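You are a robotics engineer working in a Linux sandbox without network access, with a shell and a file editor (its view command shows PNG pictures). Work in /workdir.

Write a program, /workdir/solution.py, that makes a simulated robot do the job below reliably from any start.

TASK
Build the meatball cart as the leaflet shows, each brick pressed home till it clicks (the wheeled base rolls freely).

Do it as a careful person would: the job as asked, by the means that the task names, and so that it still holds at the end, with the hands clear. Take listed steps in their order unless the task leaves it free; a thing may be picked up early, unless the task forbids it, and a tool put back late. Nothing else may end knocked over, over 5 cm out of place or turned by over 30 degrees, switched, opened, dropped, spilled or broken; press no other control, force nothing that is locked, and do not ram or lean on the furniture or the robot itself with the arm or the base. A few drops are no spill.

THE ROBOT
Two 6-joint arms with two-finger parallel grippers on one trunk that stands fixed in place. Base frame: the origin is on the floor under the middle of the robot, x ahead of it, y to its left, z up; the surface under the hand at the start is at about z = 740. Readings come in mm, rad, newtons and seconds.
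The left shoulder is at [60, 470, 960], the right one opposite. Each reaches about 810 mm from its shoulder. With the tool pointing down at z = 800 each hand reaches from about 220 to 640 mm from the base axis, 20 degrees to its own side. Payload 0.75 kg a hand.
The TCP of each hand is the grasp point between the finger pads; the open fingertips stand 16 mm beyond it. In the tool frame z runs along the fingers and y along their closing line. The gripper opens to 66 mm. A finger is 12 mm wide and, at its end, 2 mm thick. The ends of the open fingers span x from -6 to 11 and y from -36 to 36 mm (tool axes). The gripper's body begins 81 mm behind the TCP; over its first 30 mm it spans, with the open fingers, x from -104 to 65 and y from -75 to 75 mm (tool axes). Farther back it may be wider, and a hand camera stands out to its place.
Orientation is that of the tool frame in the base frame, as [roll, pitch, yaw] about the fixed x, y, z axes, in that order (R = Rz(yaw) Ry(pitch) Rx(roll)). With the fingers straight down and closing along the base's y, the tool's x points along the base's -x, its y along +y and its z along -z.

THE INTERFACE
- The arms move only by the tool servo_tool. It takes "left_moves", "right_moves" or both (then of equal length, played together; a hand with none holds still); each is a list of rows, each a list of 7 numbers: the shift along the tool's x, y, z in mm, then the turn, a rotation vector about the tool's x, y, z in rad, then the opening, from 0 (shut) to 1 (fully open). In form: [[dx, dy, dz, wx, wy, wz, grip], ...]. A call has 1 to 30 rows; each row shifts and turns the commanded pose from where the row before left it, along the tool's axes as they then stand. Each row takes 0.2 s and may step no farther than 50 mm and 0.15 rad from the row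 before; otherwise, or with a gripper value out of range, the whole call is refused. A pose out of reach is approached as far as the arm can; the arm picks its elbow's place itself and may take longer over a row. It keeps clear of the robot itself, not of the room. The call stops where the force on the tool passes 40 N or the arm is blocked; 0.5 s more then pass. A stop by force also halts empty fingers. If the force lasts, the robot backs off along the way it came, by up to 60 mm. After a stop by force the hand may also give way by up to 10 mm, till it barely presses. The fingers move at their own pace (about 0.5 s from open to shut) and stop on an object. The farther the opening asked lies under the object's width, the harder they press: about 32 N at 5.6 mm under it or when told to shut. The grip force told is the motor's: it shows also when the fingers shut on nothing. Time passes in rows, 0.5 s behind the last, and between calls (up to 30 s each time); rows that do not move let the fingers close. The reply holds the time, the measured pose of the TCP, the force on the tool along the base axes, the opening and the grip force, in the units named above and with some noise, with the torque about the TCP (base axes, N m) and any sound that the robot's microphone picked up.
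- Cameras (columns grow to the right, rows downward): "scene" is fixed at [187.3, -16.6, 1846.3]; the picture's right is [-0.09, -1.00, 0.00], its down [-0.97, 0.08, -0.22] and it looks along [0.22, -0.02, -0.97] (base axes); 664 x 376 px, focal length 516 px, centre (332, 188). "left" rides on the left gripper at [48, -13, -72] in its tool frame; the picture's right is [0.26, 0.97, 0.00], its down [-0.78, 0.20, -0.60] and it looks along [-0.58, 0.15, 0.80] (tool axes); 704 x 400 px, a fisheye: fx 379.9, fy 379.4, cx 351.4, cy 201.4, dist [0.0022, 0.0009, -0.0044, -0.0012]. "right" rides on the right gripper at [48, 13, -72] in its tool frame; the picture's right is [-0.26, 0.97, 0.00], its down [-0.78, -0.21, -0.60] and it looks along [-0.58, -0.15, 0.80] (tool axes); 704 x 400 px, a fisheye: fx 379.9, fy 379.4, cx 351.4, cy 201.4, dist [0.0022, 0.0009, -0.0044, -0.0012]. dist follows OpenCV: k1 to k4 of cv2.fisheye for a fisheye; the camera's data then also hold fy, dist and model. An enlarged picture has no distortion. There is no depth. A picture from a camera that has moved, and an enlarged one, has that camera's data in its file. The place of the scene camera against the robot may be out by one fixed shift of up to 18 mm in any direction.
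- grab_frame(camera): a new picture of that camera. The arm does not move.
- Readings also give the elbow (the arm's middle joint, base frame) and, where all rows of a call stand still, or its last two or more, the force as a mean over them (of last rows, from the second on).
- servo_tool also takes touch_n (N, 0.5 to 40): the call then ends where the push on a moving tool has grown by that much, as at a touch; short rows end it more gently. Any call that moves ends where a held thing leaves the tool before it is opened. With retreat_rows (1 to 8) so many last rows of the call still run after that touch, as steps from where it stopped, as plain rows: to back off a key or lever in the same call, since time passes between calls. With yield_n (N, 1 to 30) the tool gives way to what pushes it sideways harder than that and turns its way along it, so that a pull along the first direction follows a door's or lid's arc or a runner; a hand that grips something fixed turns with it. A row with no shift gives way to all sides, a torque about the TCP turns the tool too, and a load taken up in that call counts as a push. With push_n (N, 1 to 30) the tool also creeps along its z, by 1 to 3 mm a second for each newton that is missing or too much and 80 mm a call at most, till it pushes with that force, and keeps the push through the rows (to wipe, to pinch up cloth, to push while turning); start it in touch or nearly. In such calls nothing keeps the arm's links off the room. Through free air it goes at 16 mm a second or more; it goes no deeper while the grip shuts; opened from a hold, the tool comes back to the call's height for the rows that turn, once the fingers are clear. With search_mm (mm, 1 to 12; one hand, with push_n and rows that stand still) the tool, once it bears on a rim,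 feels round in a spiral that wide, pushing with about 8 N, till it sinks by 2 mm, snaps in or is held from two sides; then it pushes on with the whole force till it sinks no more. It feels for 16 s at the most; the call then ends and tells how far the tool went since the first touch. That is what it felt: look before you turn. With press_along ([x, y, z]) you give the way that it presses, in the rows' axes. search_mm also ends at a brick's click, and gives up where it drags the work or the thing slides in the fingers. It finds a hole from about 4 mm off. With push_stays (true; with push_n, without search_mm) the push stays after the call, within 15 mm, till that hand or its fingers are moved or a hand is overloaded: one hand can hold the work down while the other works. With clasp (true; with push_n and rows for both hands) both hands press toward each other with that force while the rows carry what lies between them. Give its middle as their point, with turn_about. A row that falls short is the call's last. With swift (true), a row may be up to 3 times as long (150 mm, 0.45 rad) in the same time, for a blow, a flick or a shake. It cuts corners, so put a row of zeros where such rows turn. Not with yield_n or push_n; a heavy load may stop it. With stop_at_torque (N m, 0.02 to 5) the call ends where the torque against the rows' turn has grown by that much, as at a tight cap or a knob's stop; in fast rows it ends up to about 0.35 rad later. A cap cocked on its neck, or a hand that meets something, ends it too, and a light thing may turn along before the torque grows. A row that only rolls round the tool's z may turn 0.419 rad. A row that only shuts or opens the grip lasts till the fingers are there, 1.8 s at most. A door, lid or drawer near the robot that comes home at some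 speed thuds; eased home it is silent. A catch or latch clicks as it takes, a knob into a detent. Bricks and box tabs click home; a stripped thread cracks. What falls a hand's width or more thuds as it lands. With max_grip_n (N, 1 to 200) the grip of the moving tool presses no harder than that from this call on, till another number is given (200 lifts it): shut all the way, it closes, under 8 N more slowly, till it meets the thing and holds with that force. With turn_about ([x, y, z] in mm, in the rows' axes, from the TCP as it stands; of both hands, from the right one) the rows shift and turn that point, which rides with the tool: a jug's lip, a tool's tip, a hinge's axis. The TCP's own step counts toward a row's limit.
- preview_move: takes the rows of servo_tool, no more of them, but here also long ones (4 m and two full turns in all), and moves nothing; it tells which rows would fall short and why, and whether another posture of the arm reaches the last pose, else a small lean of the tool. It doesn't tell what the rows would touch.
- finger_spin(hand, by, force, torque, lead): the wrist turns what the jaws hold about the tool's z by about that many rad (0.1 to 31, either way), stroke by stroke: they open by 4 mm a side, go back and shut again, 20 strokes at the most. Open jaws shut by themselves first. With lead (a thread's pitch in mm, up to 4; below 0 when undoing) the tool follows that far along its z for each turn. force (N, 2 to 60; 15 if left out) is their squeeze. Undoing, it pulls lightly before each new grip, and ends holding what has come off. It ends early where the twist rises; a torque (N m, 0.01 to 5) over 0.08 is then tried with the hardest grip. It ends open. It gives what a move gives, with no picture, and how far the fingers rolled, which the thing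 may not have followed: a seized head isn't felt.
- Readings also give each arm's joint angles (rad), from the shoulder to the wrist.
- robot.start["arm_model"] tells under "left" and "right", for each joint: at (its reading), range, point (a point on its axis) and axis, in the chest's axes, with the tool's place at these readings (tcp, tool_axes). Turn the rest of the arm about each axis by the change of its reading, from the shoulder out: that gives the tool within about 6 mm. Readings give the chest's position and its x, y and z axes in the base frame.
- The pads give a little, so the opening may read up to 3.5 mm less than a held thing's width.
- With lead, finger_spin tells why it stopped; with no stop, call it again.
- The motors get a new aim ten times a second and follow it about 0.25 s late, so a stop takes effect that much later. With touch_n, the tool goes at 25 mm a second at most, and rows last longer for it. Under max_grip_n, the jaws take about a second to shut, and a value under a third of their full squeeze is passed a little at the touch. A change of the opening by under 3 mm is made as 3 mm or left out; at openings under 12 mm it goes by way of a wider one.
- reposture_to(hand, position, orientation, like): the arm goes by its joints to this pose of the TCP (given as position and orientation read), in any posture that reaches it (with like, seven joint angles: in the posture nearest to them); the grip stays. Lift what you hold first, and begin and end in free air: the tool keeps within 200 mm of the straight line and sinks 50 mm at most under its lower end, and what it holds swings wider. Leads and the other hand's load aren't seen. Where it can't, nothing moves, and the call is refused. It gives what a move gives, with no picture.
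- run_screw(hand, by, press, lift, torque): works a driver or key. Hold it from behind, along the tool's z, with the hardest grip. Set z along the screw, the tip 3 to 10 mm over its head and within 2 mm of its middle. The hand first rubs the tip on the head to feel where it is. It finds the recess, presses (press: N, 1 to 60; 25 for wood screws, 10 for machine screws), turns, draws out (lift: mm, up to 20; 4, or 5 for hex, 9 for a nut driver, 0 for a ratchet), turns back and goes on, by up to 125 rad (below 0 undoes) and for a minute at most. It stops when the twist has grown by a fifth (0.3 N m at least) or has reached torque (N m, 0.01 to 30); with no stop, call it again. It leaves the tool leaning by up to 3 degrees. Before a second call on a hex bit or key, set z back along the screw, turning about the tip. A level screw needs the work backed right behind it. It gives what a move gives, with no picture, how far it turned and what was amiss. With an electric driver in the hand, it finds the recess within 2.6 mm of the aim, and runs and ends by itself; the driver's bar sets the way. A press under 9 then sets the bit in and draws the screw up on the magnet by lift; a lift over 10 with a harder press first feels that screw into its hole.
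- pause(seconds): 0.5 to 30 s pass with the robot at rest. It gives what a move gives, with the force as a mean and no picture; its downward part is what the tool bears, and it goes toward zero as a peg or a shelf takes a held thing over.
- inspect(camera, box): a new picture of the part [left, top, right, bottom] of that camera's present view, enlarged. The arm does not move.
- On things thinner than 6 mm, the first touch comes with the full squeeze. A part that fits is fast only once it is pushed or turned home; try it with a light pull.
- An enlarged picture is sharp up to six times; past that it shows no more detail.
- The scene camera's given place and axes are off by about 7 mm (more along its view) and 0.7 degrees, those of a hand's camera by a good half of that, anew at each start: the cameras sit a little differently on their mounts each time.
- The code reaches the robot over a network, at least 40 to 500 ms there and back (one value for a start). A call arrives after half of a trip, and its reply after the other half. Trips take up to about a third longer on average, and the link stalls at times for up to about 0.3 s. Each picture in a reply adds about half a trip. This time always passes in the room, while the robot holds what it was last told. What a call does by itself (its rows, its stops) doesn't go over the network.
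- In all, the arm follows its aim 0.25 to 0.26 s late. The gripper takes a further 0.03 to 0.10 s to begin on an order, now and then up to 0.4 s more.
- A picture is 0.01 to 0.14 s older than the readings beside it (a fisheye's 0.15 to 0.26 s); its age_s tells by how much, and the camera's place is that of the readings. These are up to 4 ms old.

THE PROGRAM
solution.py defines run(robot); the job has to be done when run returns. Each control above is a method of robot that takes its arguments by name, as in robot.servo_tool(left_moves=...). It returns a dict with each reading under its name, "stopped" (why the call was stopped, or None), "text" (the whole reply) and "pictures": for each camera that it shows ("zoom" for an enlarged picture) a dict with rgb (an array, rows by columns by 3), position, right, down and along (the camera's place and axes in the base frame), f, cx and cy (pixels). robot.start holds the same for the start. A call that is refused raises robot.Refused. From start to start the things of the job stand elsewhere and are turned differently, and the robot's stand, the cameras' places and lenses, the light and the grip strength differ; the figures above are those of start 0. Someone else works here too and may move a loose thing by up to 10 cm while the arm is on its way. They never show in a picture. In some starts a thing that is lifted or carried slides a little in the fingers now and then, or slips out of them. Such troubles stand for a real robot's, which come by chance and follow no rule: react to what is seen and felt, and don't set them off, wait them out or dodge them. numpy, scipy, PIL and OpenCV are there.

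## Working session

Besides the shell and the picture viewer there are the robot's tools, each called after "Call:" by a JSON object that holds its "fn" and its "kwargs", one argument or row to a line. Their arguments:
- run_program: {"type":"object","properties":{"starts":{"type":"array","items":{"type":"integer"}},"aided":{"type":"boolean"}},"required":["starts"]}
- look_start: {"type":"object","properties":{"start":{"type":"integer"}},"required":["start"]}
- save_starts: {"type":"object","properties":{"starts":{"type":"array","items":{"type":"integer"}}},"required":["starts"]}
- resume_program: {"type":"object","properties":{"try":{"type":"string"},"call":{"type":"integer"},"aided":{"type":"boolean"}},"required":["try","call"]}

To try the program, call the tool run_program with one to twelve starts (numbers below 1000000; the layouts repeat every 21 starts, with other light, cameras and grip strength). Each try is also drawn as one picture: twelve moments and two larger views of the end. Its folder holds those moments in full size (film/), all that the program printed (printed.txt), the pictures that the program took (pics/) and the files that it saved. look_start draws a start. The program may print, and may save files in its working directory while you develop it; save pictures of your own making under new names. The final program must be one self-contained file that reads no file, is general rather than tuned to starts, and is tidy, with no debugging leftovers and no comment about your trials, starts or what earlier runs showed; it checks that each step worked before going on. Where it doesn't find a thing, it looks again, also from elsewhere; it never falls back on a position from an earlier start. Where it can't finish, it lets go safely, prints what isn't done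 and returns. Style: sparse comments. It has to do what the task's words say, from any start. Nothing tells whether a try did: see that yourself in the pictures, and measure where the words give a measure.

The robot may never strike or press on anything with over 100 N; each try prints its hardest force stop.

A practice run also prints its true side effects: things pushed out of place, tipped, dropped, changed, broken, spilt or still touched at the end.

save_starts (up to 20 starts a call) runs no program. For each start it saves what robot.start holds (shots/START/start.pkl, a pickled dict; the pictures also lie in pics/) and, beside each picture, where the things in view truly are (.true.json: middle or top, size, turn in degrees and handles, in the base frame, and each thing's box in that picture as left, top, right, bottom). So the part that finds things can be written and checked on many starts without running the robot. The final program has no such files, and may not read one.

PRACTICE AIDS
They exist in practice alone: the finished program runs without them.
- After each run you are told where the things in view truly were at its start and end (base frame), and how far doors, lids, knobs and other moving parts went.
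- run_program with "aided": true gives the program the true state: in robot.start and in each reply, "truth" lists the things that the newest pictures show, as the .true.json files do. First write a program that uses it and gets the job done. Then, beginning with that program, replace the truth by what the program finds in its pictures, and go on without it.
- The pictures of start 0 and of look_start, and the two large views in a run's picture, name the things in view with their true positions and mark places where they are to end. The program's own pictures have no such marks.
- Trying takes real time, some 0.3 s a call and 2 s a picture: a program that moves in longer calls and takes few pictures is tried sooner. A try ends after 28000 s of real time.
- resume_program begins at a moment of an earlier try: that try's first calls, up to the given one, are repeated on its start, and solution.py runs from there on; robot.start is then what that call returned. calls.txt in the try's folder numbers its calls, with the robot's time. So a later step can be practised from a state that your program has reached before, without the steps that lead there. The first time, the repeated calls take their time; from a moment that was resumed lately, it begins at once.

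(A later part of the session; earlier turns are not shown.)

```bash
cd /workdir; cat src/6_hand.py src/7_scene.py
```

```text
# ---------------------------------------------------------------- moving a hand

# How far the aim of each joint leads its reading at rest, and by how much friction widens that.
SAG = np.array([0, -16, -11.5, 0, 4, 0]) * 1e-3
FRICTION = np.array([2.7, 12, 8, 2.5, 5, 2.5]) * 1e-3
# How far the aims of shoulder and elbow have to lead for each N mm of load.
GIVE = np.array([0, 1 / 230, 1 / 200, 0, 0, 0]) * 1e-3
JOINTS, PITCHING = np.arange(6), np.array([0, 1, 1, 0, 1, 0])


class Trouble(Exception):
    """Something went otherwise than planned; the step is taken up again."""


def rows_needed(A, B, step, turn):
    gap = gap_between(A, B)
    return max(np.linalg.norm(gap[:3]) / step, np.linalg.norm(gap[3:]) / turn)


def eased(curve, step):
    """Poses along a curve that start and end gently, at most step mm apart."""
    probes = [curve(t) for t in np.linspace(0, 1, 7)]
    n = int(np.ceil(6 * max(rows_needed(A, B, step, 0.13) for A, B in zip(probes, probes[1:])))) + 2
    pace = np.minimum(np.minimum(np.arange(n) + 1.5, np.arange(n)[::-1] + 0.6), 2.4)
    return [curve(t) for t in np.cumsum(pace) / pace.sum()]


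class Hand:
    def __init__(self, robot, side):
        self.robot, self.side, self.reply = robot, side, robot.start
        self.outward = 1 if side == "left" else -1
        self.arm = Arm(robot.start["arm_model"][side], np.array(robot.start["chest position"]))
        self.leads = np.array([SAG - FRICTION, SAG + FRICTION])
        self.aim, self.grip, self.adrift = self.q, self.opening, True
        self.goal, self.trim = self.q, SAG  # the joint angles last gone for, and the lead that their aim had
        self.mounts = []
        self.fingers = None  # the fingertips in the camera's frame
        self.load, self.hold = None, None  # the kind of part held, and its pose in the fingertips' frame
        self.grasp, self.gripped = None, None  # how it was taken, and its pose after the last slide
        self.clicks, self.pops = 0, 0  # bricks heard to go home, and to come loose
        self.pic = None

    @property
    def read(self):
        turn = Rotation.from_euler("xyz", self.reply[self.side + "_orientation"])
        return pose(turn.as_matrix(), self.reply[self.side + "_position"])

    @property
    def q(self):
        return self.arm.angles(self.read)

    @property
    def tips(self):
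        return self.arm.tips(self.q)

    @property
    def opening(self):
        return self.reply[self.side + "_opening"]

    @property
    def force(self):
        return np.array(self.reply[self.side + "_contact_force"])

    def ask(self, call, **arguments):
        try:
            reply = getattr(self.robot, call)(**arguments)
        except self.robot.Refused as refusal:
            self.aim, self.adrift = self.q, True
            raise Trouble(refusal) from refusal
        heard = str(reply.get("heard"))
        self.clicks += heard.count("click")
        self.pops += heard.count("pop")
        return reply

    def play(self, aims):
        """Sends the hand through joint aims, one row each where the rows allow it."""
        rows, here = [], self.arm.chain(self.aim)[0]
        for aim in aims:
            n = int(rows_needed(here, self.arm.chain(aim)[0], 48, 0.143)) + 1
            for q in np.linspace(self.aim, aim, n + (n > 1) + 1)[1:]:
                there = self.arm.chain(q)[0]
                rows.append([*twist(inv(here) @ there).tolist(), float(np.clip(self.grip / OPEN, 0, 1))])
                here = there
            self.aim = aim
        for first in range(0, len(rows), 30):
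            self.reply = self.ask("servo_tool", **{self.side + "_moves": rows[first:first + 30]})
            trace("step", self.side, self.aim, self.q, self.tips, self.force, self.opening)  # dbg
            slipped = self.load and self.grip == 0 and not self.holding
            if self.reply["stopped"] or slipped and first + 30 < len(rows):
                self.aim, self.adrift = self.q, True
                raise Trouble(self.reply["stopped"] or "the grip is lost")
        if np.abs(self.aim - self.q).max() > 0.15:
            self.aim, self.adrift = self.q, True
            raise Trouble("the arm does not follow")
        if rows and slipped:
            raise Trouble("the grip is lost")

    def anchor(self):
        """Makes the commanded pose known again; needs free air."""
        T = self.arm.chain(self.q + SAG)[0]
        self.reply = self.ask(
            "reposture_to", hand=self.side, position=T[:3, 3].tolist(), like=list(self.reply[self.side + "_joint angles"]),
            orientation=Rotation.from_matrix(T[:3, :3]).as_euler("xyz").tolist())
        self.aim, self.adrift = self.arm.angles(T), False

    def follow(self, path, still=0):
        """Takes the fingertips through poses, each joint's aim leading it by what its friction takes."""
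        qs = np.array([self.q] + [self.arm.joints(X) for X in path])
        lead, aims, run = (self.aim - qs[0]).clip(*self.leads), [], np.zeros(6)
        for q, change in zip(qs[1:], np.diff(qs, axis=0)):
            run = np.where(run * change < 0, 0, run) + change
            lead = np.where(np.abs(run) > 0.002, self.leads[(run > 0).astype(int), JOINTS], lead)
            aims.append(q + lead)
        self.goal, self.trim = qs[-1], lead
        self.play(aims + aims[-1:] * still)
        trace("lead", self.side, self.q, run, lead, self.aim - self.q, gap_between(self.tips, path[-1]), still)  # dbg
        learned = (np.abs(run) > 0.02) * 0.4 * (self.aim - self.q - lead).clip(-0.008, 0.008)
        self.leads[(run > 0).astype(int), JOINTS] += learned * (not self.adrift)
        self.leads = np.sort(self.leads, axis=0)

    def glide(self, X, step=12.0, still=0):
        start = self.tips
        self.follow(eased(lambda t: between(start, X, t), step), still)

    def sink(self, X, rise=0.0, slant=0.0):
        """Comes down on a pose in one sweep, with the lead learned so far; may first rise to start afresh."""
        start, self.goal, aims = self.goal, self.arm.joints(X), []
        if rise:
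            start = self.arm.joints(shift(*rise * (EZ + slant)) @ X)
            band = np.diff(self.leads, axis=0)[0] * np.sign(start - self.goal) * PITCHING
            aims = [start + self.trim + band] * 3 + [start + self.trim]
        rows = int(np.linalg.norm((self.arm.tips(start) - X)[:3, 3]) / 3.5) + 1
        self.play([*aims, *np.linspace(start, self.goal, rows + 1)[1:] + self.trim, self.goal + self.trim])

    def retrim(self, gain, X):
        self.trim = self.trim + gain * (self.arm.joints(X) - self.q)

    def settle(self, X, near, at=np.eye(4), hops=6, rise=10.0, slant=0.0):
        """Hops onto a pose until a frame on the hand is near it, axis by axis (mm), or something is in the way."""
        for n in range(hops):
            self.sink(X, rise, slant)
            if self.force[2] > 12 and self.tips[2, 3] > X[2, 3] + 1.5:
                note("  bump", gap_between(X, self.tips)[:3], self.force)  # dbg
                return
            self.retrim(max(0.8 - 0.3 * n, 0.3), X)
            miss = inv(X @ at) @ self.tips @ at
            if (np.abs(miss[:3, 3]) < np.array(near) * (1 + n / hops)).all() and abs(yaw_of(miss)) < 0.008:
                break
        trace("settled", n, miss[:3, 3])  # dbg

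    def lean(self, newtons):
        """Presses down by about that much more; a stop by force just ends it."""
        levers = self.arm.levers(self.q, self.tips[:3, 3])[2, 6:12]
        with contextlib.suppress(Trouble):
            self.play([self.aim - levers * GIVE * newtons * part for part in (0.5, 1)])

    def bear(self, force, floor):
        """Pushes down harder and harder, till something clicks, the force is reached or the fingertips are too low."""
        clicks = self.clicks
        for _ in range(12):
            spare = min(force - self.force[2], 37 - np.linalg.norm(self.force))
            if self.clicks > clicks or spare < 1 or self.tips[2, 3] < floor or self.reply["stopped"]:
                break
            self.lean(min(spare, 6))

        self.grip = opening
        self.play([self.aim])

    def picture(self):
        pic = self.pic = Picture(self.ask("inspect", camera=self.side, box=[150, 0, 550, 400])["pictures"]["zoom"])
        self.mounts.append(twist(inv(self.read) @ pic.T))
        pic.q = self.arm.angles(pic.T @ inv(from_twist(np.median(self.mounts, 0))))
        pic.opening = self.opening
        pic.call = trace("call")  # dbg
        return pic

    def inspect(self):
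        """A picture, from which the hold on the load is brought up to date."""
        pic = self.picture()
        if self.load and not (self.holding and self.refit(pic)):
            raise Trouble(f"the {self.load.name} is not seen in the fingers")
        return pic

    def find_fingers(self, pics):
        """Learns from the fingers' outline how the camera sits on the hand."""
        shape, grid = finger_shape(pics[0].opening), np.arange(-13.5, 13.6, 1.5)
        shape.planes = []
        told = inv(from_twist(np.median(self.mounts, 0))) @ TIPS
        poses, doubt = told @ pose_grid(list(itertools.product(grid, repeat=3)), [EZ * 0]), spread(9, 9, 9, *[0.01] * 3)
        best = max((search(pic, shape, told, poses, (), doubt, 4) for pic in pics[:3]), key=lambda fit: fit.support)
        fits = [refine(pic, shape, best.T, (), told, doubt) for pic in pics]
        fits = sorted(fits, key=lambda fit: -fit.support)[:4]
        self.fingers = told @ from_twist(np.mean([twist(inv(told) @ fit.T) for fit in fits], 0))
        note("fingers", self.side, [round(f.support, 2) for f in fits], twist(inv(told) @ self.fingers)[:3], np.std([f.T[:3, 3] for f in fits], 0))  # dbg

    def relax(self):
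        self.play([self.q + self.leads.mean(0)])

    def close_on(self, kind, W, grasp):
        """Shuts the fingers on a part at pose W; the pads centre and square it."""
        off = twist(inv(W @ grasp.pose) @ self.tips) * (1, 0, 1, 0, 1, grasp.spins)
        self.set_grip(0.0)
        self.grasp = grasp
        if not self.holding:
            raise Trouble(f"the fingers shut to {self.opening} mm on the {kind.name}")
        self.load = kind
        self.hold = self.gripped = inv(grasp.pose @ from_twist(off))

    @property
    def holding(self):
        return self.grip == 0 and -4.5 < self.opening - self.grasp.width < 1.5

    def refit(self, pic):
        """Measures how the load sits between the fingers, where it may have slid. Tells if it was seen."""
        shape, blockers = self.load.shape, [(finger_shape(pic.opening), self.fingers)]
        axes, spin = both_axes(self.hold[:3, :3]), 0.06 if self.grasp.spins else 0.015
        T = self.fingers @ self.gripped
        fit = refine(pic, shape, T, blockers, T, axes.T @ spread(1.0, 0.5, 0.5, 0.015, 0.015, spin) @ axes)
        slides = [(x, 0, z) for x in np.arange(-9, 9.1, 1.5) for z in np.arange(-6, 12.1, 1.5)]
        poses = self.fingers @ pose_grid(slides, np.outer(np.arange(-6, 7) * 0.06, EY)) @ self.gripped
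        slid = search(pic, shape, T, poses, blockers, axes.T @ spread(3, 0.5, 3, 0.015, 0.1, spin) @ axes, 3)
        note("  held", round(fit.support, 2), round(fit.count), twist(inv(self.fingers) @ fit.T @ inv(self.gripped)) * DEG, "| slid", round(slid.support, 2), twist(inv(self.fingers) @ slid.T @ inv(self.gripped)) * DEG if slid.support > fit.support + 0.04 else "")  # dbg
        if slid.support > max(0.5, fit.support + 0.1):
            note("  SLID", twist(inv(self.fingers) @ slid.T @ inv(self.gripped)) * DEG)  # dbg
            fit, self.gripped = slid, inv(self.fingers) @ slid.T
        trace("held", pic.call, self.load.name, fit.T, fit.support)  # dbg
        if fit.support > 0.35:
            self.hold = inv(self.fingers) @ fit.T
        return fit.support > 0.35

    def deepen(self, by):
        """Moves the hold along the camera's line of sight, where the picture of a small part tells little."""
        ray = self.hold[:3, 3] - inv(self.fingers)[:3, 3]
        change = shift(*ray * (by, 0, by) / ray[2])
        self.hold, self.gripped = change @ self.hold, change @ self.gripped

    def blockers(self, pic):
        held = [(self.load.shape, self.fingers @ self.hold)] if self.load else []
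        return [(finger_shape(pic.opening), self.fingers)] + held

    def outline(self, opening=None):
        """Points on the hand and its load, in the fingertips' frame."""
        points = hand_points(round(self.opening if opening is None else opening, 1))
        return np.vstack([points, apply(self.hold, np.vstack([self.load.sole, self.load.bulk[0]]))]) if self.load else points


# ---------------------------------------------------------------- what is where

CELL, CORNER, CELLS = 5.0, np.array([0.0, -1000.0]), (240, 400)
LEAFLET_WIDTH, LEAFLET_HEIGHT, LEAFLET_LEAN = 420.0, 275.0, 0.38


def cells_of(points):
    index = ((np.asarray(points)[..., :2] - CORNER) // CELL).astype(int).clip(0, np.array(CELLS) - 1)
    return index[..., 0], index[..., 1]


def nearest_turn(W, like, period):
    """W, turned by its part's symmetry so that it is most like another pose."""
    turn = yaw_of(inv(W) @ like)
    return W @ flat(0, 0, 0, turn - wrap(turn, period))


def level(W):
    return flat(W[0, 3], W[1, 3], TABLE, yaw_of(W))


def settled(kind, W, eye=None):
    """A pose put right by what is known of the table; its error lies along the way from the eye."""
    gap = apply(W, kind.corners)[:, 2].min() - TABLE
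    if gap < 5:
        ray = EZ if eye is None else W[:3, 3] - eye
        W = shift(*-gap * ray / ray[2]) @ W
    return level(W) if gap < 5 and tilt_of(W) < 0.12 else W


class Part:
    def __init__(self, kind, W):
        self.kind, self.pose, self.votes = kind, W, {}
        self.misses = []  # the hand's poses at which taking it failed
        self.unseen = False

    @property
    def astray(self):
        """Whether it lies otherwise than upright on the table."""
        return self.pose[2, 3] > TABLE + 0.01 or self.pose[2, 2] < 0.9999

    @property
    def blocks(self):
        if not self.astray:
            return placed_blocks(self.kind.blocks, self.pose)
        points = apply(self.pose, self.kind.corners)
        middle, size, degrees = cv2.minAreaRect(points[:, :2].astype(np.float32))
        return np.array([(*middle, np.radians(degrees), size[0] / 2, size[1] / 2, 0, points[:, 2].max())])


class Scene:
    """The table, the leaflet and the loose parts. One Kalman filter holds the parts' poses and both arms' errors."""

    def __init__(self, hands):
        self.hands, self.parts = hands, []
        self.stock = list(STOCK)  # what ought to stand on the table
        self.last_seen, self.heading = {}, 0.0
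        self.cover = spread(*ERRORS, *ERRORS)
        self.postures = [np.zeros(6) for _ in hands]
        self.inset = None  # how far each cell lies inside the table's edge
        self.leaflet, self.leaflet_half = None, 0.0

    def slot(self, owner):
< truncated lines 313-323 >
...lf.slot(part), 0), self.slot(part), 1)
        self.parts.remove(part)
        self.last_seen[part.kind] = part.pose

    def loosen(self, part, mm):
        if part in self.parts:
            self.cover[self.slot(part), self.slot(part)] += np.square([mm, mm, mm / 40])

    def near(self, W, reach, without=None):
        return [part for part in self.parts if part is not without and apart(part.pose, W) < reach]

    def of_kind(self, kind):
        return [part for part in self.parts if part.kind is kind]

    def missing(self):
        return [kind for kind in dict.fromkeys(self.stock) if len(self.of_kind(kind)) < self.stock.count(kind)]

    def sensitivity(self, hand, q, point, part=None):
        H = np.zeros((6, len(self.cover)))
        H[:, self.slot(hand)] = hand.arm.levers(q, point)
        if part:
            H[[0, 1, 5], self.slot(part)] = -1
        return H

    def doubt(self, hand, q, part):
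        """How far off a part may appear, in mm."""
        H = self.sensitivity(hand, q, part.pose[:3, 3], part)[:2]
        return np.sqrt(np.trace(H @ self.cover @ H.T))

    def absorb(self, hand, pic, part, fit):
        """Corrects the filter by one sighting."""
        camera = hand.arm.tips(pic.q) @ inv(hand.fingers)
        seen = camera @ fit.T
        miss = gap_between(nearest_turn(seen, part.pose, part.kind.period), part.pose)
        miss[5] *= part.kind.nx > 1
        ray = np.r_[seen[:3, 3] - camera[:3, 3], 0, 0, 0]
        by_size = 0.3 * np.linalg.norm(ray) / (pic.f * np.hypot(*part.kind.half))
        noise = (3 * both_axes(seen[:3, :3]) @ fit.cover @ both_axes(seen[:3, :3]).T
                 + np.outer(ray, ray) * by_size ** 2 + spread(0.15, 0.15, 0.2, 0.004, 0.004, 0.002))
        H = self.sensitivity(hand, pic.q, seen[:3, 3], part)

        def surprise():
            return miss @ np.linalg.solve(H @ self.cover @ H.T + noise, miss)

        if surprise() > 25:
            self.loosen(part, 1 + np.hypot(*miss[:2]) + 40 * abs(miss[5]))
        trace("absorb", pic.call, hand.side, part.kind.name, fit.support, fit.quality, miss, surprise(), np.linalg.norm(ray))  # dbg
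        gain = np.linalg.solve(H @ self.cover @ H.T + noise * max(1, surprise() / 6), H @ self.cover).T
        change = gain @ miss
        self.cover -= gain @ H @ self.cover
        self.cover = (self.cover + self.cover.T) / 2
        for each in self.hands:
            each.arm.correct(each.arm.errors + change[self.slot(each)])
        for each in self.parts:
            x, y, turn = change[self.slot(each)]
            each.pose = pose(rot(EZ * turn) @ each.pose[:3, :3], each.pose[:3, 3] + (x, y, 0))
        if part.kind.form == "base":
            self.heading = yaw_of(part.pose)

    def view(self, hand, pic):
        """The picture from where the filter puts its camera, with what lies off the table masked."""
        n, wobble = self.hands.index(hand), self.slot(hand)[18:]
        keep = np.exp(-np.linalg.norm(pic.q - self.postures[n]) / 0.5)
        self.postures[n] = pic.q
        self.cover[wobble] *= keep
        self.cover[:, wobble] *= keep
        self.cover[wobble, wobble] += (1 - keep ** 2) * ERRORS[18:] ** 2
        hand.arm.correct(np.r_[hand.arm.errors[:18], hand.arm.errors[18:] * keep])
        camera = hand.arm.tips(pic.q) @ inv(hand.fingers)
        H = self.sensitivity(hand, pic.q, camera[:3, 3])[2:5]
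        sigma = np.sqrt(np.diag(H @ self.cover @ H.T)) / (camera[2, 3] - TABLE, 1, 1)
        view = View(pic, camera, min(0.045, 0.005 + 1.5 * sigma.max()), hand.blockers(pic), self.heading)
        if self.inset is not None:
            ground = view.ground()
            view.mask_out((self.inset[cells_of(ground)] <= 0) | (self.leaflet_gaps(ground) < -3))
        return view

    def list_parts(self, hand, pic):
        """Adds to the candidates what one picture of the survey shows."""
        view = self.view(hand, pic)
        for fit in sorted(view.detect(KINDS), key=lambda fit: (STOCK.count(fit.kind), -fit.count)):
            if view.slack > 0.025 and (fit.kind.ny == 1 or fit.quality < 0.7):
                continue
            W = hand.arm.tips(pic.q) @ inv(hand.fingers) @ fit.T
            gaps = [apart(W, part.pose) / (12 + min(40, 3 * self.doubt(hand, pic.q, part)) * (part.kind is fit.kind))
                    for part in self.parts]
            part = self.parts[np.argmin(gaps)] if min(gaps, default=1) < 1 else self.add(fit.kind, W)
            for kind, vote in fit.votes.items():
                part.votes[kind] = part.votes.get(kind, 0) + vote
            if part.kind is not fit.kind and max(part.votes, key=part.votes.get) is fit.kind:
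                part.kind, part.pose = fit.kind, level(W)
                self.loosen(part, 10)
            if part.kind is fit.kind:
                self.absorb(hand, pic, part, fit)
        return view

    def take_stock(self):
        """Keeps the candidates that best make up the leaflet's parts."""
        votes = np.array([[part.votes.get(kind, 0) for kind in STOCK] for part in self.parts]).reshape(-1, len(STOCK))
        chosen = {self.parts[a]: STOCK[b] for a, b in zip(*linear_sum_assignment(-votes)) if votes[a, b] > 0.35}
        for part in list(self.parts):
            note("  ", part.kind.name, part.pose[:2, 3].round(), round(np.degrees(yaw_of(part.pose))), {k.name[:9]: round(float(v), 1) for k, v in part.votes.items()}, "" if chosen.get(part) is part.kind else "-> " + (chosen[part].name if part in chosen else "dropped")) if chosen.get(part) is not part.kind else 0  # dbg
            if part not in chosen:
                self.remove(part)
            elif part.kind is not chosen[part]:
                part.kind = chosen[part]
                self.loosen(part, 6)

    def chart(self, views):
        """Finds the table's top and the foot of the leaflet."""
        wood, rim = np.zeros(CELLS, bool), np.zeros(CELLS, bool)
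        for view in views:
            ground = view.ground()
            near = np.linalg.norm(ground - view.camera[:3, 3], axis=-1) < 800
            wood[cells_of(ground[swell(view.wood, -2) & near])] = True
            for blob in blobs(swell(swell(view.colour["white"], 2), -2)):
                if blob.sum() > 1800:
                    rim[cells_of(ground[blob & near & swell(view.wood, 5)])] = True
        top = max(blobs(swell(swell(wood, -2), 2)), key=np.sum)
        hull = cv2.convexHull(np.argwhere(top)[:, ::-1].astype(np.int32))
        top = cv2.fillConvexPoly(np.zeros(CELLS, np.uint8), hull, 1)
        self.inset = cv2.distanceTransform(swell(top, 1).astype(np.uint8), cv2.DIST_L2, 5) * CELL
        points = (np.argwhere(rim) + 0.5) * CELL + CORNER
        points = points[points[:, 0] > 420]
        while len(points) > 20:
            lines = [(np.sum(np.abs(depths - d) < 4), yaw, d) for yaw in np.arange(-0.4, 0.41, 0.01)
                     for depths in [points @ (np.cos(yaw), np.sin(yaw))]
                     for d in [np.argmax(np.bincount((depths / 4).astype(int).clip(0))) * 4 + 2]]
            count, yaw, d = max(lines)
            if count < 20:
                break
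            local = apply(inv(flat(0, 0, 0, yaw) @ shift(d)), np.c_[points, np.zeros(len(points))])
            low, high = np.percentile(local[np.abs(local[:, 0]) < 4, 1], (1, 99))
            self.leaflet = flat(0, 0, 0, yaw) @ shift(d - 3, (low + high) / 2, TABLE)
            self.leaflet_half = LEAFLET_WIDTH / 2 + abs(LEAFLET_WIDTH - high + low) / 2 + 5
            points = points[local[:, 0] < -25]

    def learn(self, shots):
        """Calibrates the arms on the survey's pictures, then reads the pictures again."""
        for hand, pic in shots:
            self.list_parts(hand, pic)
        self.chart(self.view(hand, pic) for hand, pic in shots)
        for part in list(self.parts):
            self.remove(part)
        self.cover *= 2
        for hand, pic in shots:
            self.list_parts(hand, pic)
        self.take_stock()

    def study(self, hand, pic, focus=None, sought=None, around=None):
        """Brings the parts in a picture up to date, and may seek a fallen one around a point. Returns their fits."""
        view, fits = self.view(hand, pic), {}
        self.loosen(focus, 1.0)
        for part in sorted(self.parts, key=lambda part: (not part.astray, part is not focus)):
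            shown = view.cover(part.kind, part.pose) & ~view.covered & ~view.taken
            if shown.sum() < 60:
                continue
            others = [other for other in self.near(part.pose, 120, part) if part.astray or other.astray]
            span = 1.5 * np.clip(round(1 + 1.3 * self.doubt(hand, pic.q, part)), 2, 5)
            turns = np.array([-1.5, 0, 1.5]) / np.hypot(*part.kind.half)
            if part.astray:
                fit = view.fit_freely(part.kind, part.pose, others)
                fit.share = 1.0
            else:
                fit = view.fit(part.kind, part.pose, span, turns, view.taken, 2, others)
            if part is focus and part.kind.form == "base" and fit.support < 0.75:
                rolled = [view.fit(part.kind, part.pose @ shift(x), 7.5, turns, view.taken, 1, others) for x in (-PITCH, PITCH)]
                fit = max(fit, *rolled, key=lambda each: each.support * each.match + 0.1 * (each is fit))
            trace("track", pic.call, part.kind, fit.T, fit.support, fit.quality, fit.count, fit.share, part is focus, view.blockers)  # dbg
            note("  weak", round(fit.support, 2), round(fit.match, 2), round(fit.count)) if part is focus and (fit.support * fit.match < 0.5 or fit.count < 35) else 0  # dbg
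            if fit.quality > 0.5 or (fit.support * fit.match > 0.42 and fit.count > 25 and part is focus):
                fits[part] = fit
                view.taken |= swell(fit.mask, 2)
            elif share(view.wood, shown) > 0.7 and shown.sum() > 0.4 * fit.mask.sum() and fit.share > 0.3:
                note("gone:", part.kind.name, part.pose[:2, 3].round(), pic.call)  # dbg
                self.remove(part)
            else:
                view.taken |= shown & (fit.share < 0.4)
        for fit in view.detect(list(dict.fromkeys(self.stock))):
            others = sorted((part for part in self.of_kind(fit.kind) if part not in fits and not part.astray),
                            key=lambda part: apart(part.pose, fit.pose))
            there = [part for part in self.parts if apart(part.pose, fit.pose) < 12]
            if others and others[0] in there:
                part = others[0]
            elif fit.quality < 0.68 or any(part in fits or part.kind in fit.votes for part in there):
                continue
            elif fit.kind in self.missing():
                part = self.add(fit.kind, fit.pose)
            elif others and apart(others[0].pose, fit.pose) < 130:
                part = others[0]
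            else:
                continue
            note("MOVED", part.kind.name, round(apart(part.pose, fit.pose))) if apart(part.pose, fit.pose) > 15 else 0  # dbg
            note("found:", part.kind.name, part.pose[:2, 3].round(), "->", fit.pose[:2, 3].round(), round(fit.quality, 2), pic.call)  # dbg
            trace("track", pic.call, part.kind, fit.T, fit.support, fit.quality, fit.count, fit.share, part is focus, view.blockers)  # dbg
            self.loosen(part, apart(part.pose, fit.pose) + 5)
            part.pose = nearest_turn(level(fit.pose), part.pose, part.kind.period)
            fits[part] = fit
        if sought in self.missing() and sought.form != "base":
            stray = max(blobs(swell(view.colour[sought.colour] & ~view.taken, -2)), key=np.sum, default=view.wood)
            middle = view.on_plane(np.argwhere(stray).mean(0)[::-1], TABLE + 20) if around is None else around
            fit = view.seek(sought, middle, self.near(shift(*middle), 220))
            note("FALLEN", *((round(fit.quality, 2), round(fit.count), fit.pose[:3, 3].round(), round(tilt_of(fit.pose), 2)) if fit else ()))  # dbg
            trace("track", pic.call, sought, fit.T, fit.support, fit.quality, fit.count, 1, True, view.blockers) if fit else 0  # dbg
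            if fit and fit.quality > 0.55:
                part = self.add(sought, fit.pose)
                part.pose, fits[part] = fit.pose, fit
        if focus:
            focus.unseen = True
        for part, fit in sorted(fits.items(), key=lambda item: item[0].astray):
            part.unseen = False
            camera = hand.arm.tips(pic.q) @ inv(hand.fingers)
            if part.astray:
                part.pose = settled(part.kind, camera @ fit.T, camera[:3, 3])
            else:
                self.absorb(hand, pic, part, fit)
        return fits

    def leaflet_gaps(self, points):
        if self.leaflet is None:
            return np.full(np.shape(points)[:-1], 1000.0)
        x, y, z = np.moveaxis(apply(inv(self.leaflet), points), -1, 0)
        face = z * np.sin(LEAFLET_LEAN) - x * np.cos(LEAFLET_LEAN)
        return np.maximum.reduce([face, np.abs(y) - self.leaflet_half, z - LEAFLET_HEIGHT])

    def blocks(self, without=None):
        return np.vstack([np.zeros((0, 7))] + [part.blocks for part in self.parts if part is not without])

    def clearance(self, points, blocks):
        """The least distance of some points from the blocks and the leaflet, up to 25 mm."""
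        gap = min(25.0, self.leaflet_gaps(points).min() - 3)
        points = points[points[:, 2] < blocks[:, 6].max(initial=0) + 25]
        if len(points):
            size = np.hypot(blocks[:, 3:4], blocks[:, 4:5]) + 25
            near = ((blocks[:, :2] + size > points[:, :2].min(0)) & (blocks[:, :2] - size < points[:, :2].max(0))).all(1)
            gap = block_gaps(points, blocks[near & (blocks[:, 6] + 25 > points[:, 2].min())]).min(initial=gap)
        return gap

    def route(self, hand, goal, margin):
        """Waypoints, in the arm's polar terms, of the lowest clear way to a pose."""
        arm, outline, blocks = hand.arm, hand.outline(), self.blocks()
        a, b = arm.polar(hand.tips), arm.polar(goal)

        def clear(v, w):
            count = 2 + int(np.abs((v - w) * (max(v[1], w[1]), 1, 1, 130, 130, 130)).max() / 12)
            for X in map(arm.from_polar, np.linspace(v, w, count)):
                points = apply(X, outline)
                if (min(self.clearance(points, blocks), points[:, 2].min() - TABLE) < margin
                        or not 150 < arm.extent(X) < STRETCH or arm.joints(X)[4] > WRIST_BEND + 0.06 or arm.meets_stand(X)):
                    return False
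            return True

        for radius, height in itertools.product((1000, 450, 330), np.arange(min(a[2], b[2]), 1080, 10)):
            ends = [np.r_[v[:2], max(v[2], height), v[3:]] for v in (a, b)]
            way = [arm.at_ease(v) for v in (ends[0], *(np.r_[v[0], min(v[1], radius), v[2:]] for v in ends), ends[1])]
            if all(clear(v, w) for v, w in zip(way, way[1:])):
                return [a, *way, b]
        raise Trouble("no clear way for the " + hand.side + " hand")
```

```bash
cd /workdir; cat src/8_plan.py src/5_arm.py
```

```text
# ---------------------------------------------------------------- choosing grips and places

PUSH_REACH = 570.0
NO_WAY = 1e6
TILTS = (0, 0.13, -0.13, 0.28, -0.28, 0.45, -0.45, 0.62, -0.62, 0.76, -0.76, 0.9, -0.9)


class Grasp:
    """The fingertips' pose in a part's frame, the width between them, and how awkward that is."""

    def __init__(self, T, width, offset=0.0, cost=0.0, spins=False, on_studs=False):
        self.pose, self.width, self.offset, self.spins, self.on_studs = T, width, offset, spins or on_studs, on_studs
        self.tilt = round(np.arctan2(T[2, 0], -T[2, 2]), 2)
        self.cost = cost + 0.3 * abs(offset) + 7 * abs(self.tilt)
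        self.gaps = (3.5, 2.5) if on_studs else (7.0, 5.0, 3.5, 2.5)  # how far each finger may stand off before it shuts


def leaning(offset, height, tilt):
    return pose(rot(EY * tilt) @ DOWN, (offset, 0, height))


def faces(kind):
    """The yaws at which the fingers can shut on a part, with its half sizes along and between them."""
    for yaw in np.arange(0, 6.28, np.pi / 8 if kind.form == "round" else np.pi / 2):
        length, side = kind.half if abs(np.cos(yaw)) > 0.5 else kind.half[::-1]
        if side < 32:
            yield yaw, length, side


def body_grasps(kind):
    for yaw, length, side in faces(kind):
        by_lip = kind is SLOPE and side > length
        most = {"round": 2, "slope": 4}.get(kind.form, length - 5)
        overlaps = (7,) if kind is BASE else (13, 9.5, 6.5) if kind.form != "slope" and kind.height > PLATE else (13,)
        for offset, overlap, tilt in itertools.product((0, 2, -2, 4, -4, 6, -6, 12, -12, 20, -20), overlaps, TILTS):
            if abs(offset) <= most:
                height = max(0 if by_lip else kind.height - overlap, 0.8 + 5 * abs(np.sin(tilt)))
                cost = 0.35 * (13 - overlap) + 6 * (side > 30) + 2 * (side > length) + 14 * by_lip
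                yield Grasp(flat(0, 0, 0, yaw) @ leaning(offset, height, tilt), 2 * side, offset, cost, kind.form == "round")


def stud_grasps(kind):
    """Across two studs, for a part that lies far out or is hemmed in."""
    studs = np.array([block for block in kind.blocks if block[3] == STUD_R])
    for (a, b), tilt in itertools.product(itertools.permutations(studs[:, :2], 2), TILTS):
        middle, width = (a + b) / 2, round(np.hypot(*(b - a)) + 2 * STUD_R, 1)
        if np.hypot(*middle) < 9 and width < 58:
            offset, frame = np.clip(-8 * tilt, -3.8, 3.8), flat(*middle, kind.height, np.arctan2(*(b - a)[::-1]) + np.pi / 2)
            T = frame @ leaning(offset, 0.5 + 5 * abs(np.sin(tilt)), tilt)
            room = min(block_gaps(apply(T, hand_points(width + 2 * gap)), studs).min() for gap in (1.5, 3.5))
            if room > 0.15:
                yield Grasp(T, width, offset, 14 + np.hypot(*middle) / 4 + 4 * excess(1.5, room), on_studs=True)


@functools.cache
def grasps(kind):
    return sorted([*body_grasps(kind), *stud_grasps(kind)], key=lambda grasp: grasp.cost)


@functools.cache
def tumbles(kind):
    """Grasps from every side, for a part that has fallen over."""
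    found = []
    for (yaw, length, side), angle, depth in itertools.product(faces(kind), np.arange(-31, 32) * np.pi / 32, (3, 0, -3, -6)):
        middle = 2.5 if kind is SLOPE and side > length else kind.height / 2
        T = flat(0, 0, middle, yaw) @ leaning(0, 0, angle) @ shift(z=depth)
        if abs(angle) > 1 or T[2, 3] > 0.8 + 5 * abs(np.sin(angle)):
            found.append(Grasp(T, 2 * side, 0, 4 - depth / 2 + 6 * (side > 30), kind.form == "round"))
    return found


def turns_of(kind):
    return [flat(0, 0, 0, yaw) for yaw in np.arange(0, 6.28, kind.period)]


class Move:
    """A hand takes a part with some grasp and opening, and brings it to a goal."""

    def __init__(self, cost, hand, part, grasp, opening, goal=None):
        self.cost, self.hand, self.part, self.grasp, self.opening, self.goal = cost, hand, part, grasp, opening, goal


def best(moves):
    return min((move for move in moves if move and move.cost < NO_WAY), key=lambda move: move.cost, default=None)


def distances(points, point):
    return np.linalg.norm((points - point)[..., :2], axis=-1)


def excess(value, limit):
    return np.maximum(value - limit, 0)


def berth(kind):
    """How far from the cart's middle a part has to lie: the late ones are taken beside a tall cart."""
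    return 130.0 if kind in (WINDOW, ROOF, RIDGE, SLOPE, LAMP) else 95.0


def headroom(X, opening):
    """How far the hand stays over the table; the fingertips may touch it."""
    points = hand_points(round(min(opening, OPEN), 1))
    heights = apply(X, points)[:, 2] - TABLE
    return heights[points[:, 2] < -20].min() - 5 if heights.min() > -0.5 else -1.0


class Planner:
    def __init__(self, scene):
        self.scene = scene
        self.builder, self.site = None, None

    def room(self, X, opening, blocks):
        """How far the open hand stays from everything at a pose."""
        return min(self.scene.clearance(apply(X, hand_points(round(min(opening, OPEN), 1))), blocks), headroom(X, opening))

    def strain(self, hand, X, reach=REACH):
        """A cost for postures near the arm's limits."""
        if not (hand.arm.reaches(X, reach) and hand.arm.reaches(shift(z=45) @ X, STRETCH - 5)):
            return NO_WAY
        q = np.abs(hand.arm.joints(X))
        return max(0, hand.arm.extent(X) - 535) / 15 + 0.3 * q[5] + 8 * max(0, q[5] - 2.7) + q[3]

    def take(self, hand, part, grasp, W=None):
        X, opening = (part.pose if W is None else W) @ grasp.pose, None
        cost = self.strain(hand, X) + 10 * abs(X[2, 1]) if X[2, 2] < -0.4 and abs(X[2, 1]) < 0.7 else NO_WAY
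        if cost < NO_WAY:
            blocks = self.scene.blocks(without=part)
            for gap in grasp.gaps:
                opening = min(grasp.width + 2 * gap, OPEN)
                room = self.room(X, opening, blocks)
                if room > min(gap, 4):
                    break
            cost += 0.4 * (7 - gap) + 2.5 * max(0, 3 - room) + NO_WAY * (room < 0.8)
            cost += sum(12 * np.exp(-rows_needed(X, miss, 40, 0.4)) for miss in part.misses)
        return Move(grasp.cost + cost, hand, part, grasp, opening)

    def seat_cost(self, hand, X, width):
        cost = self.strain(hand, X, PUSH_REACH)
        if cost < NO_WAY:
            room = self.room(X, width + 4, self.scene.blocks())
            cost += 2 * max(0, 3.5 - room) + NO_WAY * (room < 1.0)
        return cost

    def seatings(self, hand, cart, kind, place):
        """The grasps with which a part can be pressed on, each with its cost and the part's pose on the cart."""
        found, blindness = [], {}

        def cost_of(grasp, T):
            cost = self.seat_cost(hand, cart.pose @ T @ grasp.pose, grasp.width)
            yaw = round(yaw_of(T @ grasp.pose @ pose(DOWN)) * 8 / np.pi) % 16
            if cost < NO_WAY and yaw not in blindness:
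                blockers = [(finger_shape(grasp.width), hand.fingers), (kind.shape, hand.fingers @ inv(grasp.pose))]
                edges = visible_edges(hand.pic, cart.kind.shape, hand.fingers @ inv(shift(z=8) @ T @ grasp.pose), blockers)
                blindness[yaw] = 8 * np.exp(-(edges[2] <= HOLE).sum() / 100)
            return cost + blindness.get(yaw, 0)

        for grasp in grasps(kind):
            if abs(grasp.tilt) < 0.2 and abs(grasp.offset) < 8 and grasp.cost < 14 and grasp.width < 60:
                cost, T = min(((cost_of(grasp, place @ turn), place @ turn) for turn in turns_of(kind)),
                              key=lambda option: option[0])
                if cost < NO_WAY:
                    found.append((grasp, cost + 20 * abs(grasp.tilt) + 0.3 * abs(grasp.offset), T))
        return sorted(found, key=lambda option: option[0].cost + option[1])

    def thumb_pose(self, hand, cart, spot):
        """The pose on the cart of shut fingertips that press on a spot, or None."""
        poses = [flat(*spot, yaw) @ pose(DOWN) for yaw in np.arange(4) * np.pi / 2]
        costs = [self.seat_cost(hand, shift(z=STUD_H + 2) @ cart.pose @ T, 0) for T in poses]
        return poses[np.argmin(costs)] if min(costs) < NO_WAY else None

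    def direct(self, hand, part, seatings, W=None):
        """The best way to take a part straight to its seat."""
        chosen = Move(NO_WAY, hand, part, None, None)
        for grasp, cost, T in seatings:
            if grasp.cost + cost > chosen.cost:
                break
            move = self.take(hand, part, grasp, W)
            move.cost, move.goal = move.cost + cost, T
            chosen = best([chosen, move]) or chosen
        return chosen

    def takes(self, part):
        """For each hand and lean of the hand, the best ways to take a part."""
        found = {}
        for hand, grasp in itertools.product(self.scene.hands, grasps(part.kind) + (tumbles(part.kind) if part.astray else [])):
            key = hand, grasp.tilt
            if key not in found or grasp.cost < found[key].cost:
                move = self.take(hand, part, grasp)
                found[key] = best([move, found.get(key, move)]) or move
        return sorted((move for move in found.values() if move.cost < NO_WAY), key=lambda move: move.cost)

    def spots(self):
        """Points on the table, with their distances from its edge and from the leaflet."""
        scene = self.scene
        spots = np.array([(x, y, TABLE) for x in range(150, 760, 10) for y in range(-850, 851, 10)], float)
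        spots = spots[scene.inset[cells_of(spots)] > 0]
        return spots, scene.inset[cells_of(spots)], scene.leaflet_gaps(spots)

    def set_down(self, take, rest, spots, costs, blocks, yaws, judge, patience):
        """Completes a move with the best of some spots that the hand can serve; judge adds a cost for what follows."""
        hand, chosen, X = take.hand, None, shift(z=TABLE) @ rest @ take.grasp.pose
        if X[2, 2] > -0.3 or abs(X[2, 1]) > 0.3 or headroom(X, take.grasp.width + 10) < 3:
            return None
        left = distances(spots, hand.arm.shoulder) < REACH + 5 + 215 * np.hypot(*X[:2, 2])
        while patience >= 0 and left.any():
            n = np.flatnonzero(left)[costs[left].argmin()]
            if costs[n] >= NO_WAY or chosen and take.cost + costs[n] + 1.5 > chosen.cost:
                break
            goals, before = [flat(*spots[n], yaw) @ rest for yaw in yaws(spots[n])], patience
            strains = [self.strain(hand, W @ take.grasp.pose) for W in goals]
            for m in np.argsort(strains)[:3 + 9 * (rest[2, 2] < 0.99)]:
                W = goals[m] @ take.grasp.pose
                if strains[m] < NO_WAY and self.scene.clearance(apply(W, hand_points(round(take.grasp.width + 10, 1))), blocks) > 6:
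                    patience -= 1
                    move = copy.copy(take)
                    move.cost, move.goal = take.cost + costs[n] + strains[m] + judge(goals[m]), goals[m]
                    chosen = best([move, chosen or move])
            left &= distances(spots, spots[n]) > (1 if patience < before else 15)
        return chosen

    def transfer(self, part, judge=lambda W: 0.0, avoid=(), takes=None, rests=(np.eye(4),)):
        """A move that brings a part to a free spot within the building hand's reach, or at least nearer to it."""
        spots, inset, leaflet = self.spots()
        size = max(distances(apply(rest, part.kind.corners), 0).max() for rest in rests)
        others = [other for other in self.scene.parts if other is not part]
        gaps = block_gaps(spots, np.array([other.blocks[0] for other in others]).reshape(-1, 7)).min(1, initial=500) - size
        radius, inner = distances(spots, self.builder.arm.shoulder), 300 if rests[0][2, 2] > 0.5 else 430
        costs = (excess(radius, 520) / 12 + excess(inner, radius) / 10 + excess(45, gaps) / 5 + excess(80, inset - size) / 12
                 + distances(spots, part.pose[:3, 3]) / 200 + NO_WAY * ((gaps < 14) | (inset < size + 20) | (leaflet < size + 30)))
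        berths = [self.site] + [other.pose for other in others if other.kind.name == "cart"]
        for W, keep_off in [*((W, berth(part.kind)) for W in berths), *((W, 70) for W in avoid)]:
            spare = distances(spots, W[:3, 3]) - size - keep_off
            costs += excess(40, spare) / 10 + NO_WAY * (spare < 5)
        yaws, blocks = np.arange(12) * np.pi / 6, self.scene.blocks(without=part)
        return best(self.set_down(take, rest, spots, costs, blocks, lambda spot: yaws, judge, 8)
                    for take in (self.takes(part) if takes is None else takes) for rest in rests)

    def rescue(self, part, takes=None):
        """A move that sets a part upright on the table, or else lays it so that the next move can."""
        takes, kind = self.takes(part) if takes is None else takes, part.kind

        def facing(W):
            return 10 + 10 * W[:2, 2] @ unit((W[:3, 3] - self.builder.arm.shoulder)[:2])

        move = self.transfer(part, takes=takes)
        for angle in (0.15, 0.6, 1.3, np.pi / 2) if kind.height == PLATE else (0.15, np.pi / 2):
            rests = [rest @ turn for rest in kind.sides(angle) for turn in turns_of(kind)]
            move = move or self.transfer(part, facing, takes=takes, rests=rests)
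        return move

    def way_for(self, part):
        """A move that takes away a neighbour of a part that cannot be gripped."""
        neighbours = sorted(self.scene.near(part.pose, 150, part), key=lambda other: apart(other.pose, part.pose))
        moves = (self.transfer(other, avoid=[part.pose]) for other in neighbours if other.kind.form != "base")
        return next(filter(None, moves), None)

    def in_the_way(self, points):
        """For points on the table, how far inside the cart's berth there each loose part would lie."""
        parts = [part for part in self.scene.parts if part.kind.form != "base"]
        gaps = block_gaps(points, np.array([part.blocks[0] for part in parts]).reshape(-1, 7))
        return parts, np.array([berth(part.kind) for part in parts]) - gaps

    def choose_site(self, base):
        """Picks the hand that will build, and a roomy place where the base points at its shoulder."""
        spots, inset, leaflet = self.spots()
        parts, inside = self.in_the_way(spots)
        crowding = 5 * (inside > 0).sum(1) + (inside + 40).clip(0, 40).sum(1) / 25
        moves = []
        for take in self.takes(base):
            shoulder = take.hand.arm.shoulder
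            radius = distances(spots, shoulder)
            far = sum(distances(part.pose[:3, 3], shoulder) > 560 for part in parts)
            costs = (far + crowding + excess(np.abs(radius - 410), 20) / 10 + excess(150, inset) / 10 + excess(200, leaflet) / 12
                     + excess(150, np.abs(spots[:, 1]) + 0.5 * spots[:, 0] - 250) / 15 + distances(spots, base.pose[:3, 3]) / 300
                     + NO_WAY * ((radius > 485) | (inset < 95) | (leaflet < 110)))

            def yaws(spot):
                return np.arctan2(*(spot - shoulder)[1::-1]) + np.array([-0.4, 0.4, np.pi - 0.4, np.pi + 0.4])

            moves.append(self.set_down(take, np.eye(4), spots, costs, np.zeros((0, 7)), yaws, lambda W: 0.0, 4))
        move = best(moves)
        self.builder = move.hand if move else self.scene.hands[int(base.pose[1, 3] < 0)]
        self.site = move.goal if move else base.pose
        return move


# ---------------------------------------------------------------- the arms

OPEN = 66.0
TIPS = shift(4.5, 0, 14.5)
DOWN = rot(EY * np.pi)
REACH, STRETCH, WRIST_BEND = 584.0, 600.0, 2.05
STAND_FRONT, STAND_TOP = 182.0, 837.0  # the robot keeps its hands out of this corner

# What the readings may be off by: the arm's stand, its joints, its tool, and what changes with the posture.
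ERRORS = np.array([3, 3, 3, 0.004, 0.004, 0.001, 0.015, 0.015, 0.02, 0.05, 0.05, 0.05,
                   2, 2, 2, 0.008, 0.008, 0.008, 0.6, 0.6, 0.8, 0.002, 0.002, 0.002])


def finger_outline(opening, side, depth, across=2):
    """Points round a finger at some depth behind its tip, in the frame of the fingertips."""
    return [(x, side * (opening / 2 + y), -depth) for x in np.linspace(5 + 0.183 * depth, -5 - 0.371 * depth, across)
            for y in (0.102 * depth, 1.7 + 0.4625 * depth)]


def finger_shape(opening):
    shape = Shape()
    for side in (-1, 1):
        c = np.array(finger_outline(opening, side, 0) + finger_outline(opening, side, 76))
        shape.add_hull(c)
        for a, b, part in ((0, 2, 1), (0, 2, 1), (2, 6, 0.52), (1, 5, 0.28)):
            shape.add_line(c[a], c[a] + (c[b] - c[a]) * part)
    return shape


@functools.cache
def hand_points(opening):
    """Points on the fingers and on the gripper's rail, camera and housing."""
    points = [p for side in (-1, 1) for depth in (*range(0, 20, 2), 21, 24, 28, 32, 37, 43, 52, 64, 76)
              for p in finger_outline(opening, side, depth, 4)]
    for x0, x1, y, z0, z1 in ((-35, 26, opening / 2 + 30, -66, -85), (-42, 26, 76, -96, -135),
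                              (38, 62, 28, -82, -116), (-126, -42, 26, -110, -162)):
        grid = [np.linspace(a, b, int((b - a) / 20) + 2) for a, b in ((x0, x1), (-y, y))]
        points += [*itertools.product(*grid, [z0]), *box_corners(x0, x1, -y, y, z1, z1)[::2]]
    return np.array(points)


class Arm:
    """Kinematics in six angles: azimuth, shoulder, elbow, forearm roll, wrist pitch, tool roll."""

    def __init__(self, model, chest):
        shoulder, elbow, wrist = (np.array(model["point"][i]) for i in (1, 3, 5))
        self.shoulder = shoulder + chest
        self.lengths = [np.linalg.norm(b - a) for a, b in
                        ((shoulder, elbow), (elbow, wrist), (wrist, np.array(model["tcp"])))]
        self.correct(np.zeros(len(ERRORS)))

    def correct(self, errors):
        self.errors = errors
        self.stand = shift(*self.shoulder) @ from_twist(errors[:6]) @ shift(*-self.shoulder)
        self.tool = TIPS @ from_twist(errors[12:18] + errors[18:])

    def chain(self, q):
        """The tool's pose, and each joint's axis and place."""
        R, p, axes, places = np.eye(3), self.shoulder, [], []
        for angle, axis, length in zip(q, (EZ, EY, EY, EZ, EY, EZ), (0, *self.lengths[:2], 0, self.lengths[2], 0)):
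            axes.append(R @ axis)
            places.append(p)
            R = R @ rot(axis * angle)
            p = p + R[:, 2] * length
        return pose(R, p), np.array(axes), np.array(places)

    def wrist(self, T):
        return T[:3, 3] - self.lengths[2] * T[:3, 2] - self.shoulder

    def angles(self, T):
        w, (a, b, _) = self.wrist(T), self.lengths
        bend = np.arccos(np.clip((w @ w - a * a - b * b) / (2 * a * b), -1, 1))
        lean = np.arctan2(np.hypot(w[0], w[1]), w[2]) - np.arctan2(b * np.sin(bend), a + b * np.cos(bend))
        azimuth = np.arctan2(w[1], w[0])
        M = (rot(EZ * azimuth) @ rot(EY * (lean + bend))).T @ T[:3, :3]
        return np.array([azimuth, lean, bend, np.arctan2(M[1, 2], M[0, 2]),
                         np.arccos(np.clip(M[2, 2], -1, 1)), np.arctan2(M[2, 1], -M[2, 0])])

    def tips(self, q):
        """Where the fingertips truly are at these readings."""
        return self.stand @ self.chain(q + self.errors[6:12])[0] @ self.tool

    def joints(self, X):
        return self.angles(inv(self.stand) @ X @ inv(self.tool)) - self.errors[6:12]

    def levers(self, q, point):
        """How a point that rides on the hand shifts and turns with each of the errors."""
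        T, axes, places = self.chain(q + self.errors[6:12])
        tips = T @ self.tool

        def turns(about, through):
            return np.c_[np.cross(about, point - through), about]

        def free(R, origin):
            return np.vstack([np.c_[R.T, np.zeros((3, 3))], turns(R.T, origin)])

        tool = free(tips[:3, :3], tips[:3, 3])
        return np.vstack([free(np.eye(3), self.shoulder), turns(axes, places), tool, tool]).T

    def extent(self, X):
        return np.linalg.norm(self.wrist(inv(self.stand) @ X @ inv(self.tool)))

    def meets_stand(self, X):
        if X[0, 3] > 330:
            return False
        points = apply(self.chain(self.joints(X) + SAG)[0] @ TIPS, hand_points(OPEN))
        return ((points[:, 0] < STAND_FRONT) & (points[:, 2] < STAND_TOP)).any()

    def reaches(self, X, reach=REACH):
        if not 165 < self.extent(X) < reach or self.meets_stand(X):
            return False
        q = self.joints(X)
        return abs(q[0]) < 1.9 and q[1] < 1.36 and abs(q[3]) < 1.4 and 0.25 < q[4] < WRIST_BEND and abs(q[5]) < 2.9

    def polar(self, X):
        """Azimuth, radius and height of the fingertips, their tilt and their roll: for smooth travel."""
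        d = X[:3, 3] - self.shoulder
        azimuth = np.arctan2(d[1], d[0])
        R = rot(-EZ * azimuth) @ X[:3, :3]
        tilt = unit(np.cross(-EZ, R[:, 2])) * np.arccos(np.clip(-R[2, 2], -1, 1))
        roll = self.joints(X)[5]
        roll += wrap(yaw_of((rot(tilt) @ DOWN).T @ R) - roll)
        return np.array([azimuth, np.hypot(d[0], d[1]), X[2, 3], tilt[0], tilt[1], roll])

    def from_polar(self, v):
        turn = rot(EZ * v[0])
        return pose(turn @ rot((v[3], v[4], 0)) @ DOWN @ rot(EZ * v[5]), self.shoulder * (1, 1, 0) + turn @ (v[1], 0, v[2]))

    def at_ease(self, v):
        """A waypoint in polar terms, drawn in and tilted till neither elbow nor wrist is at its limit."""
        for _ in range(30):
            X = self.from_polar(v)
            change = np.array([0, 3 * (self.extent(X) > STRETCH - 4), 0, 0, 0.02 * (self.joints(X)[4] > WRIST_BEND), 0])
            if not change.any():
                break
            v = v - change
        return v
```

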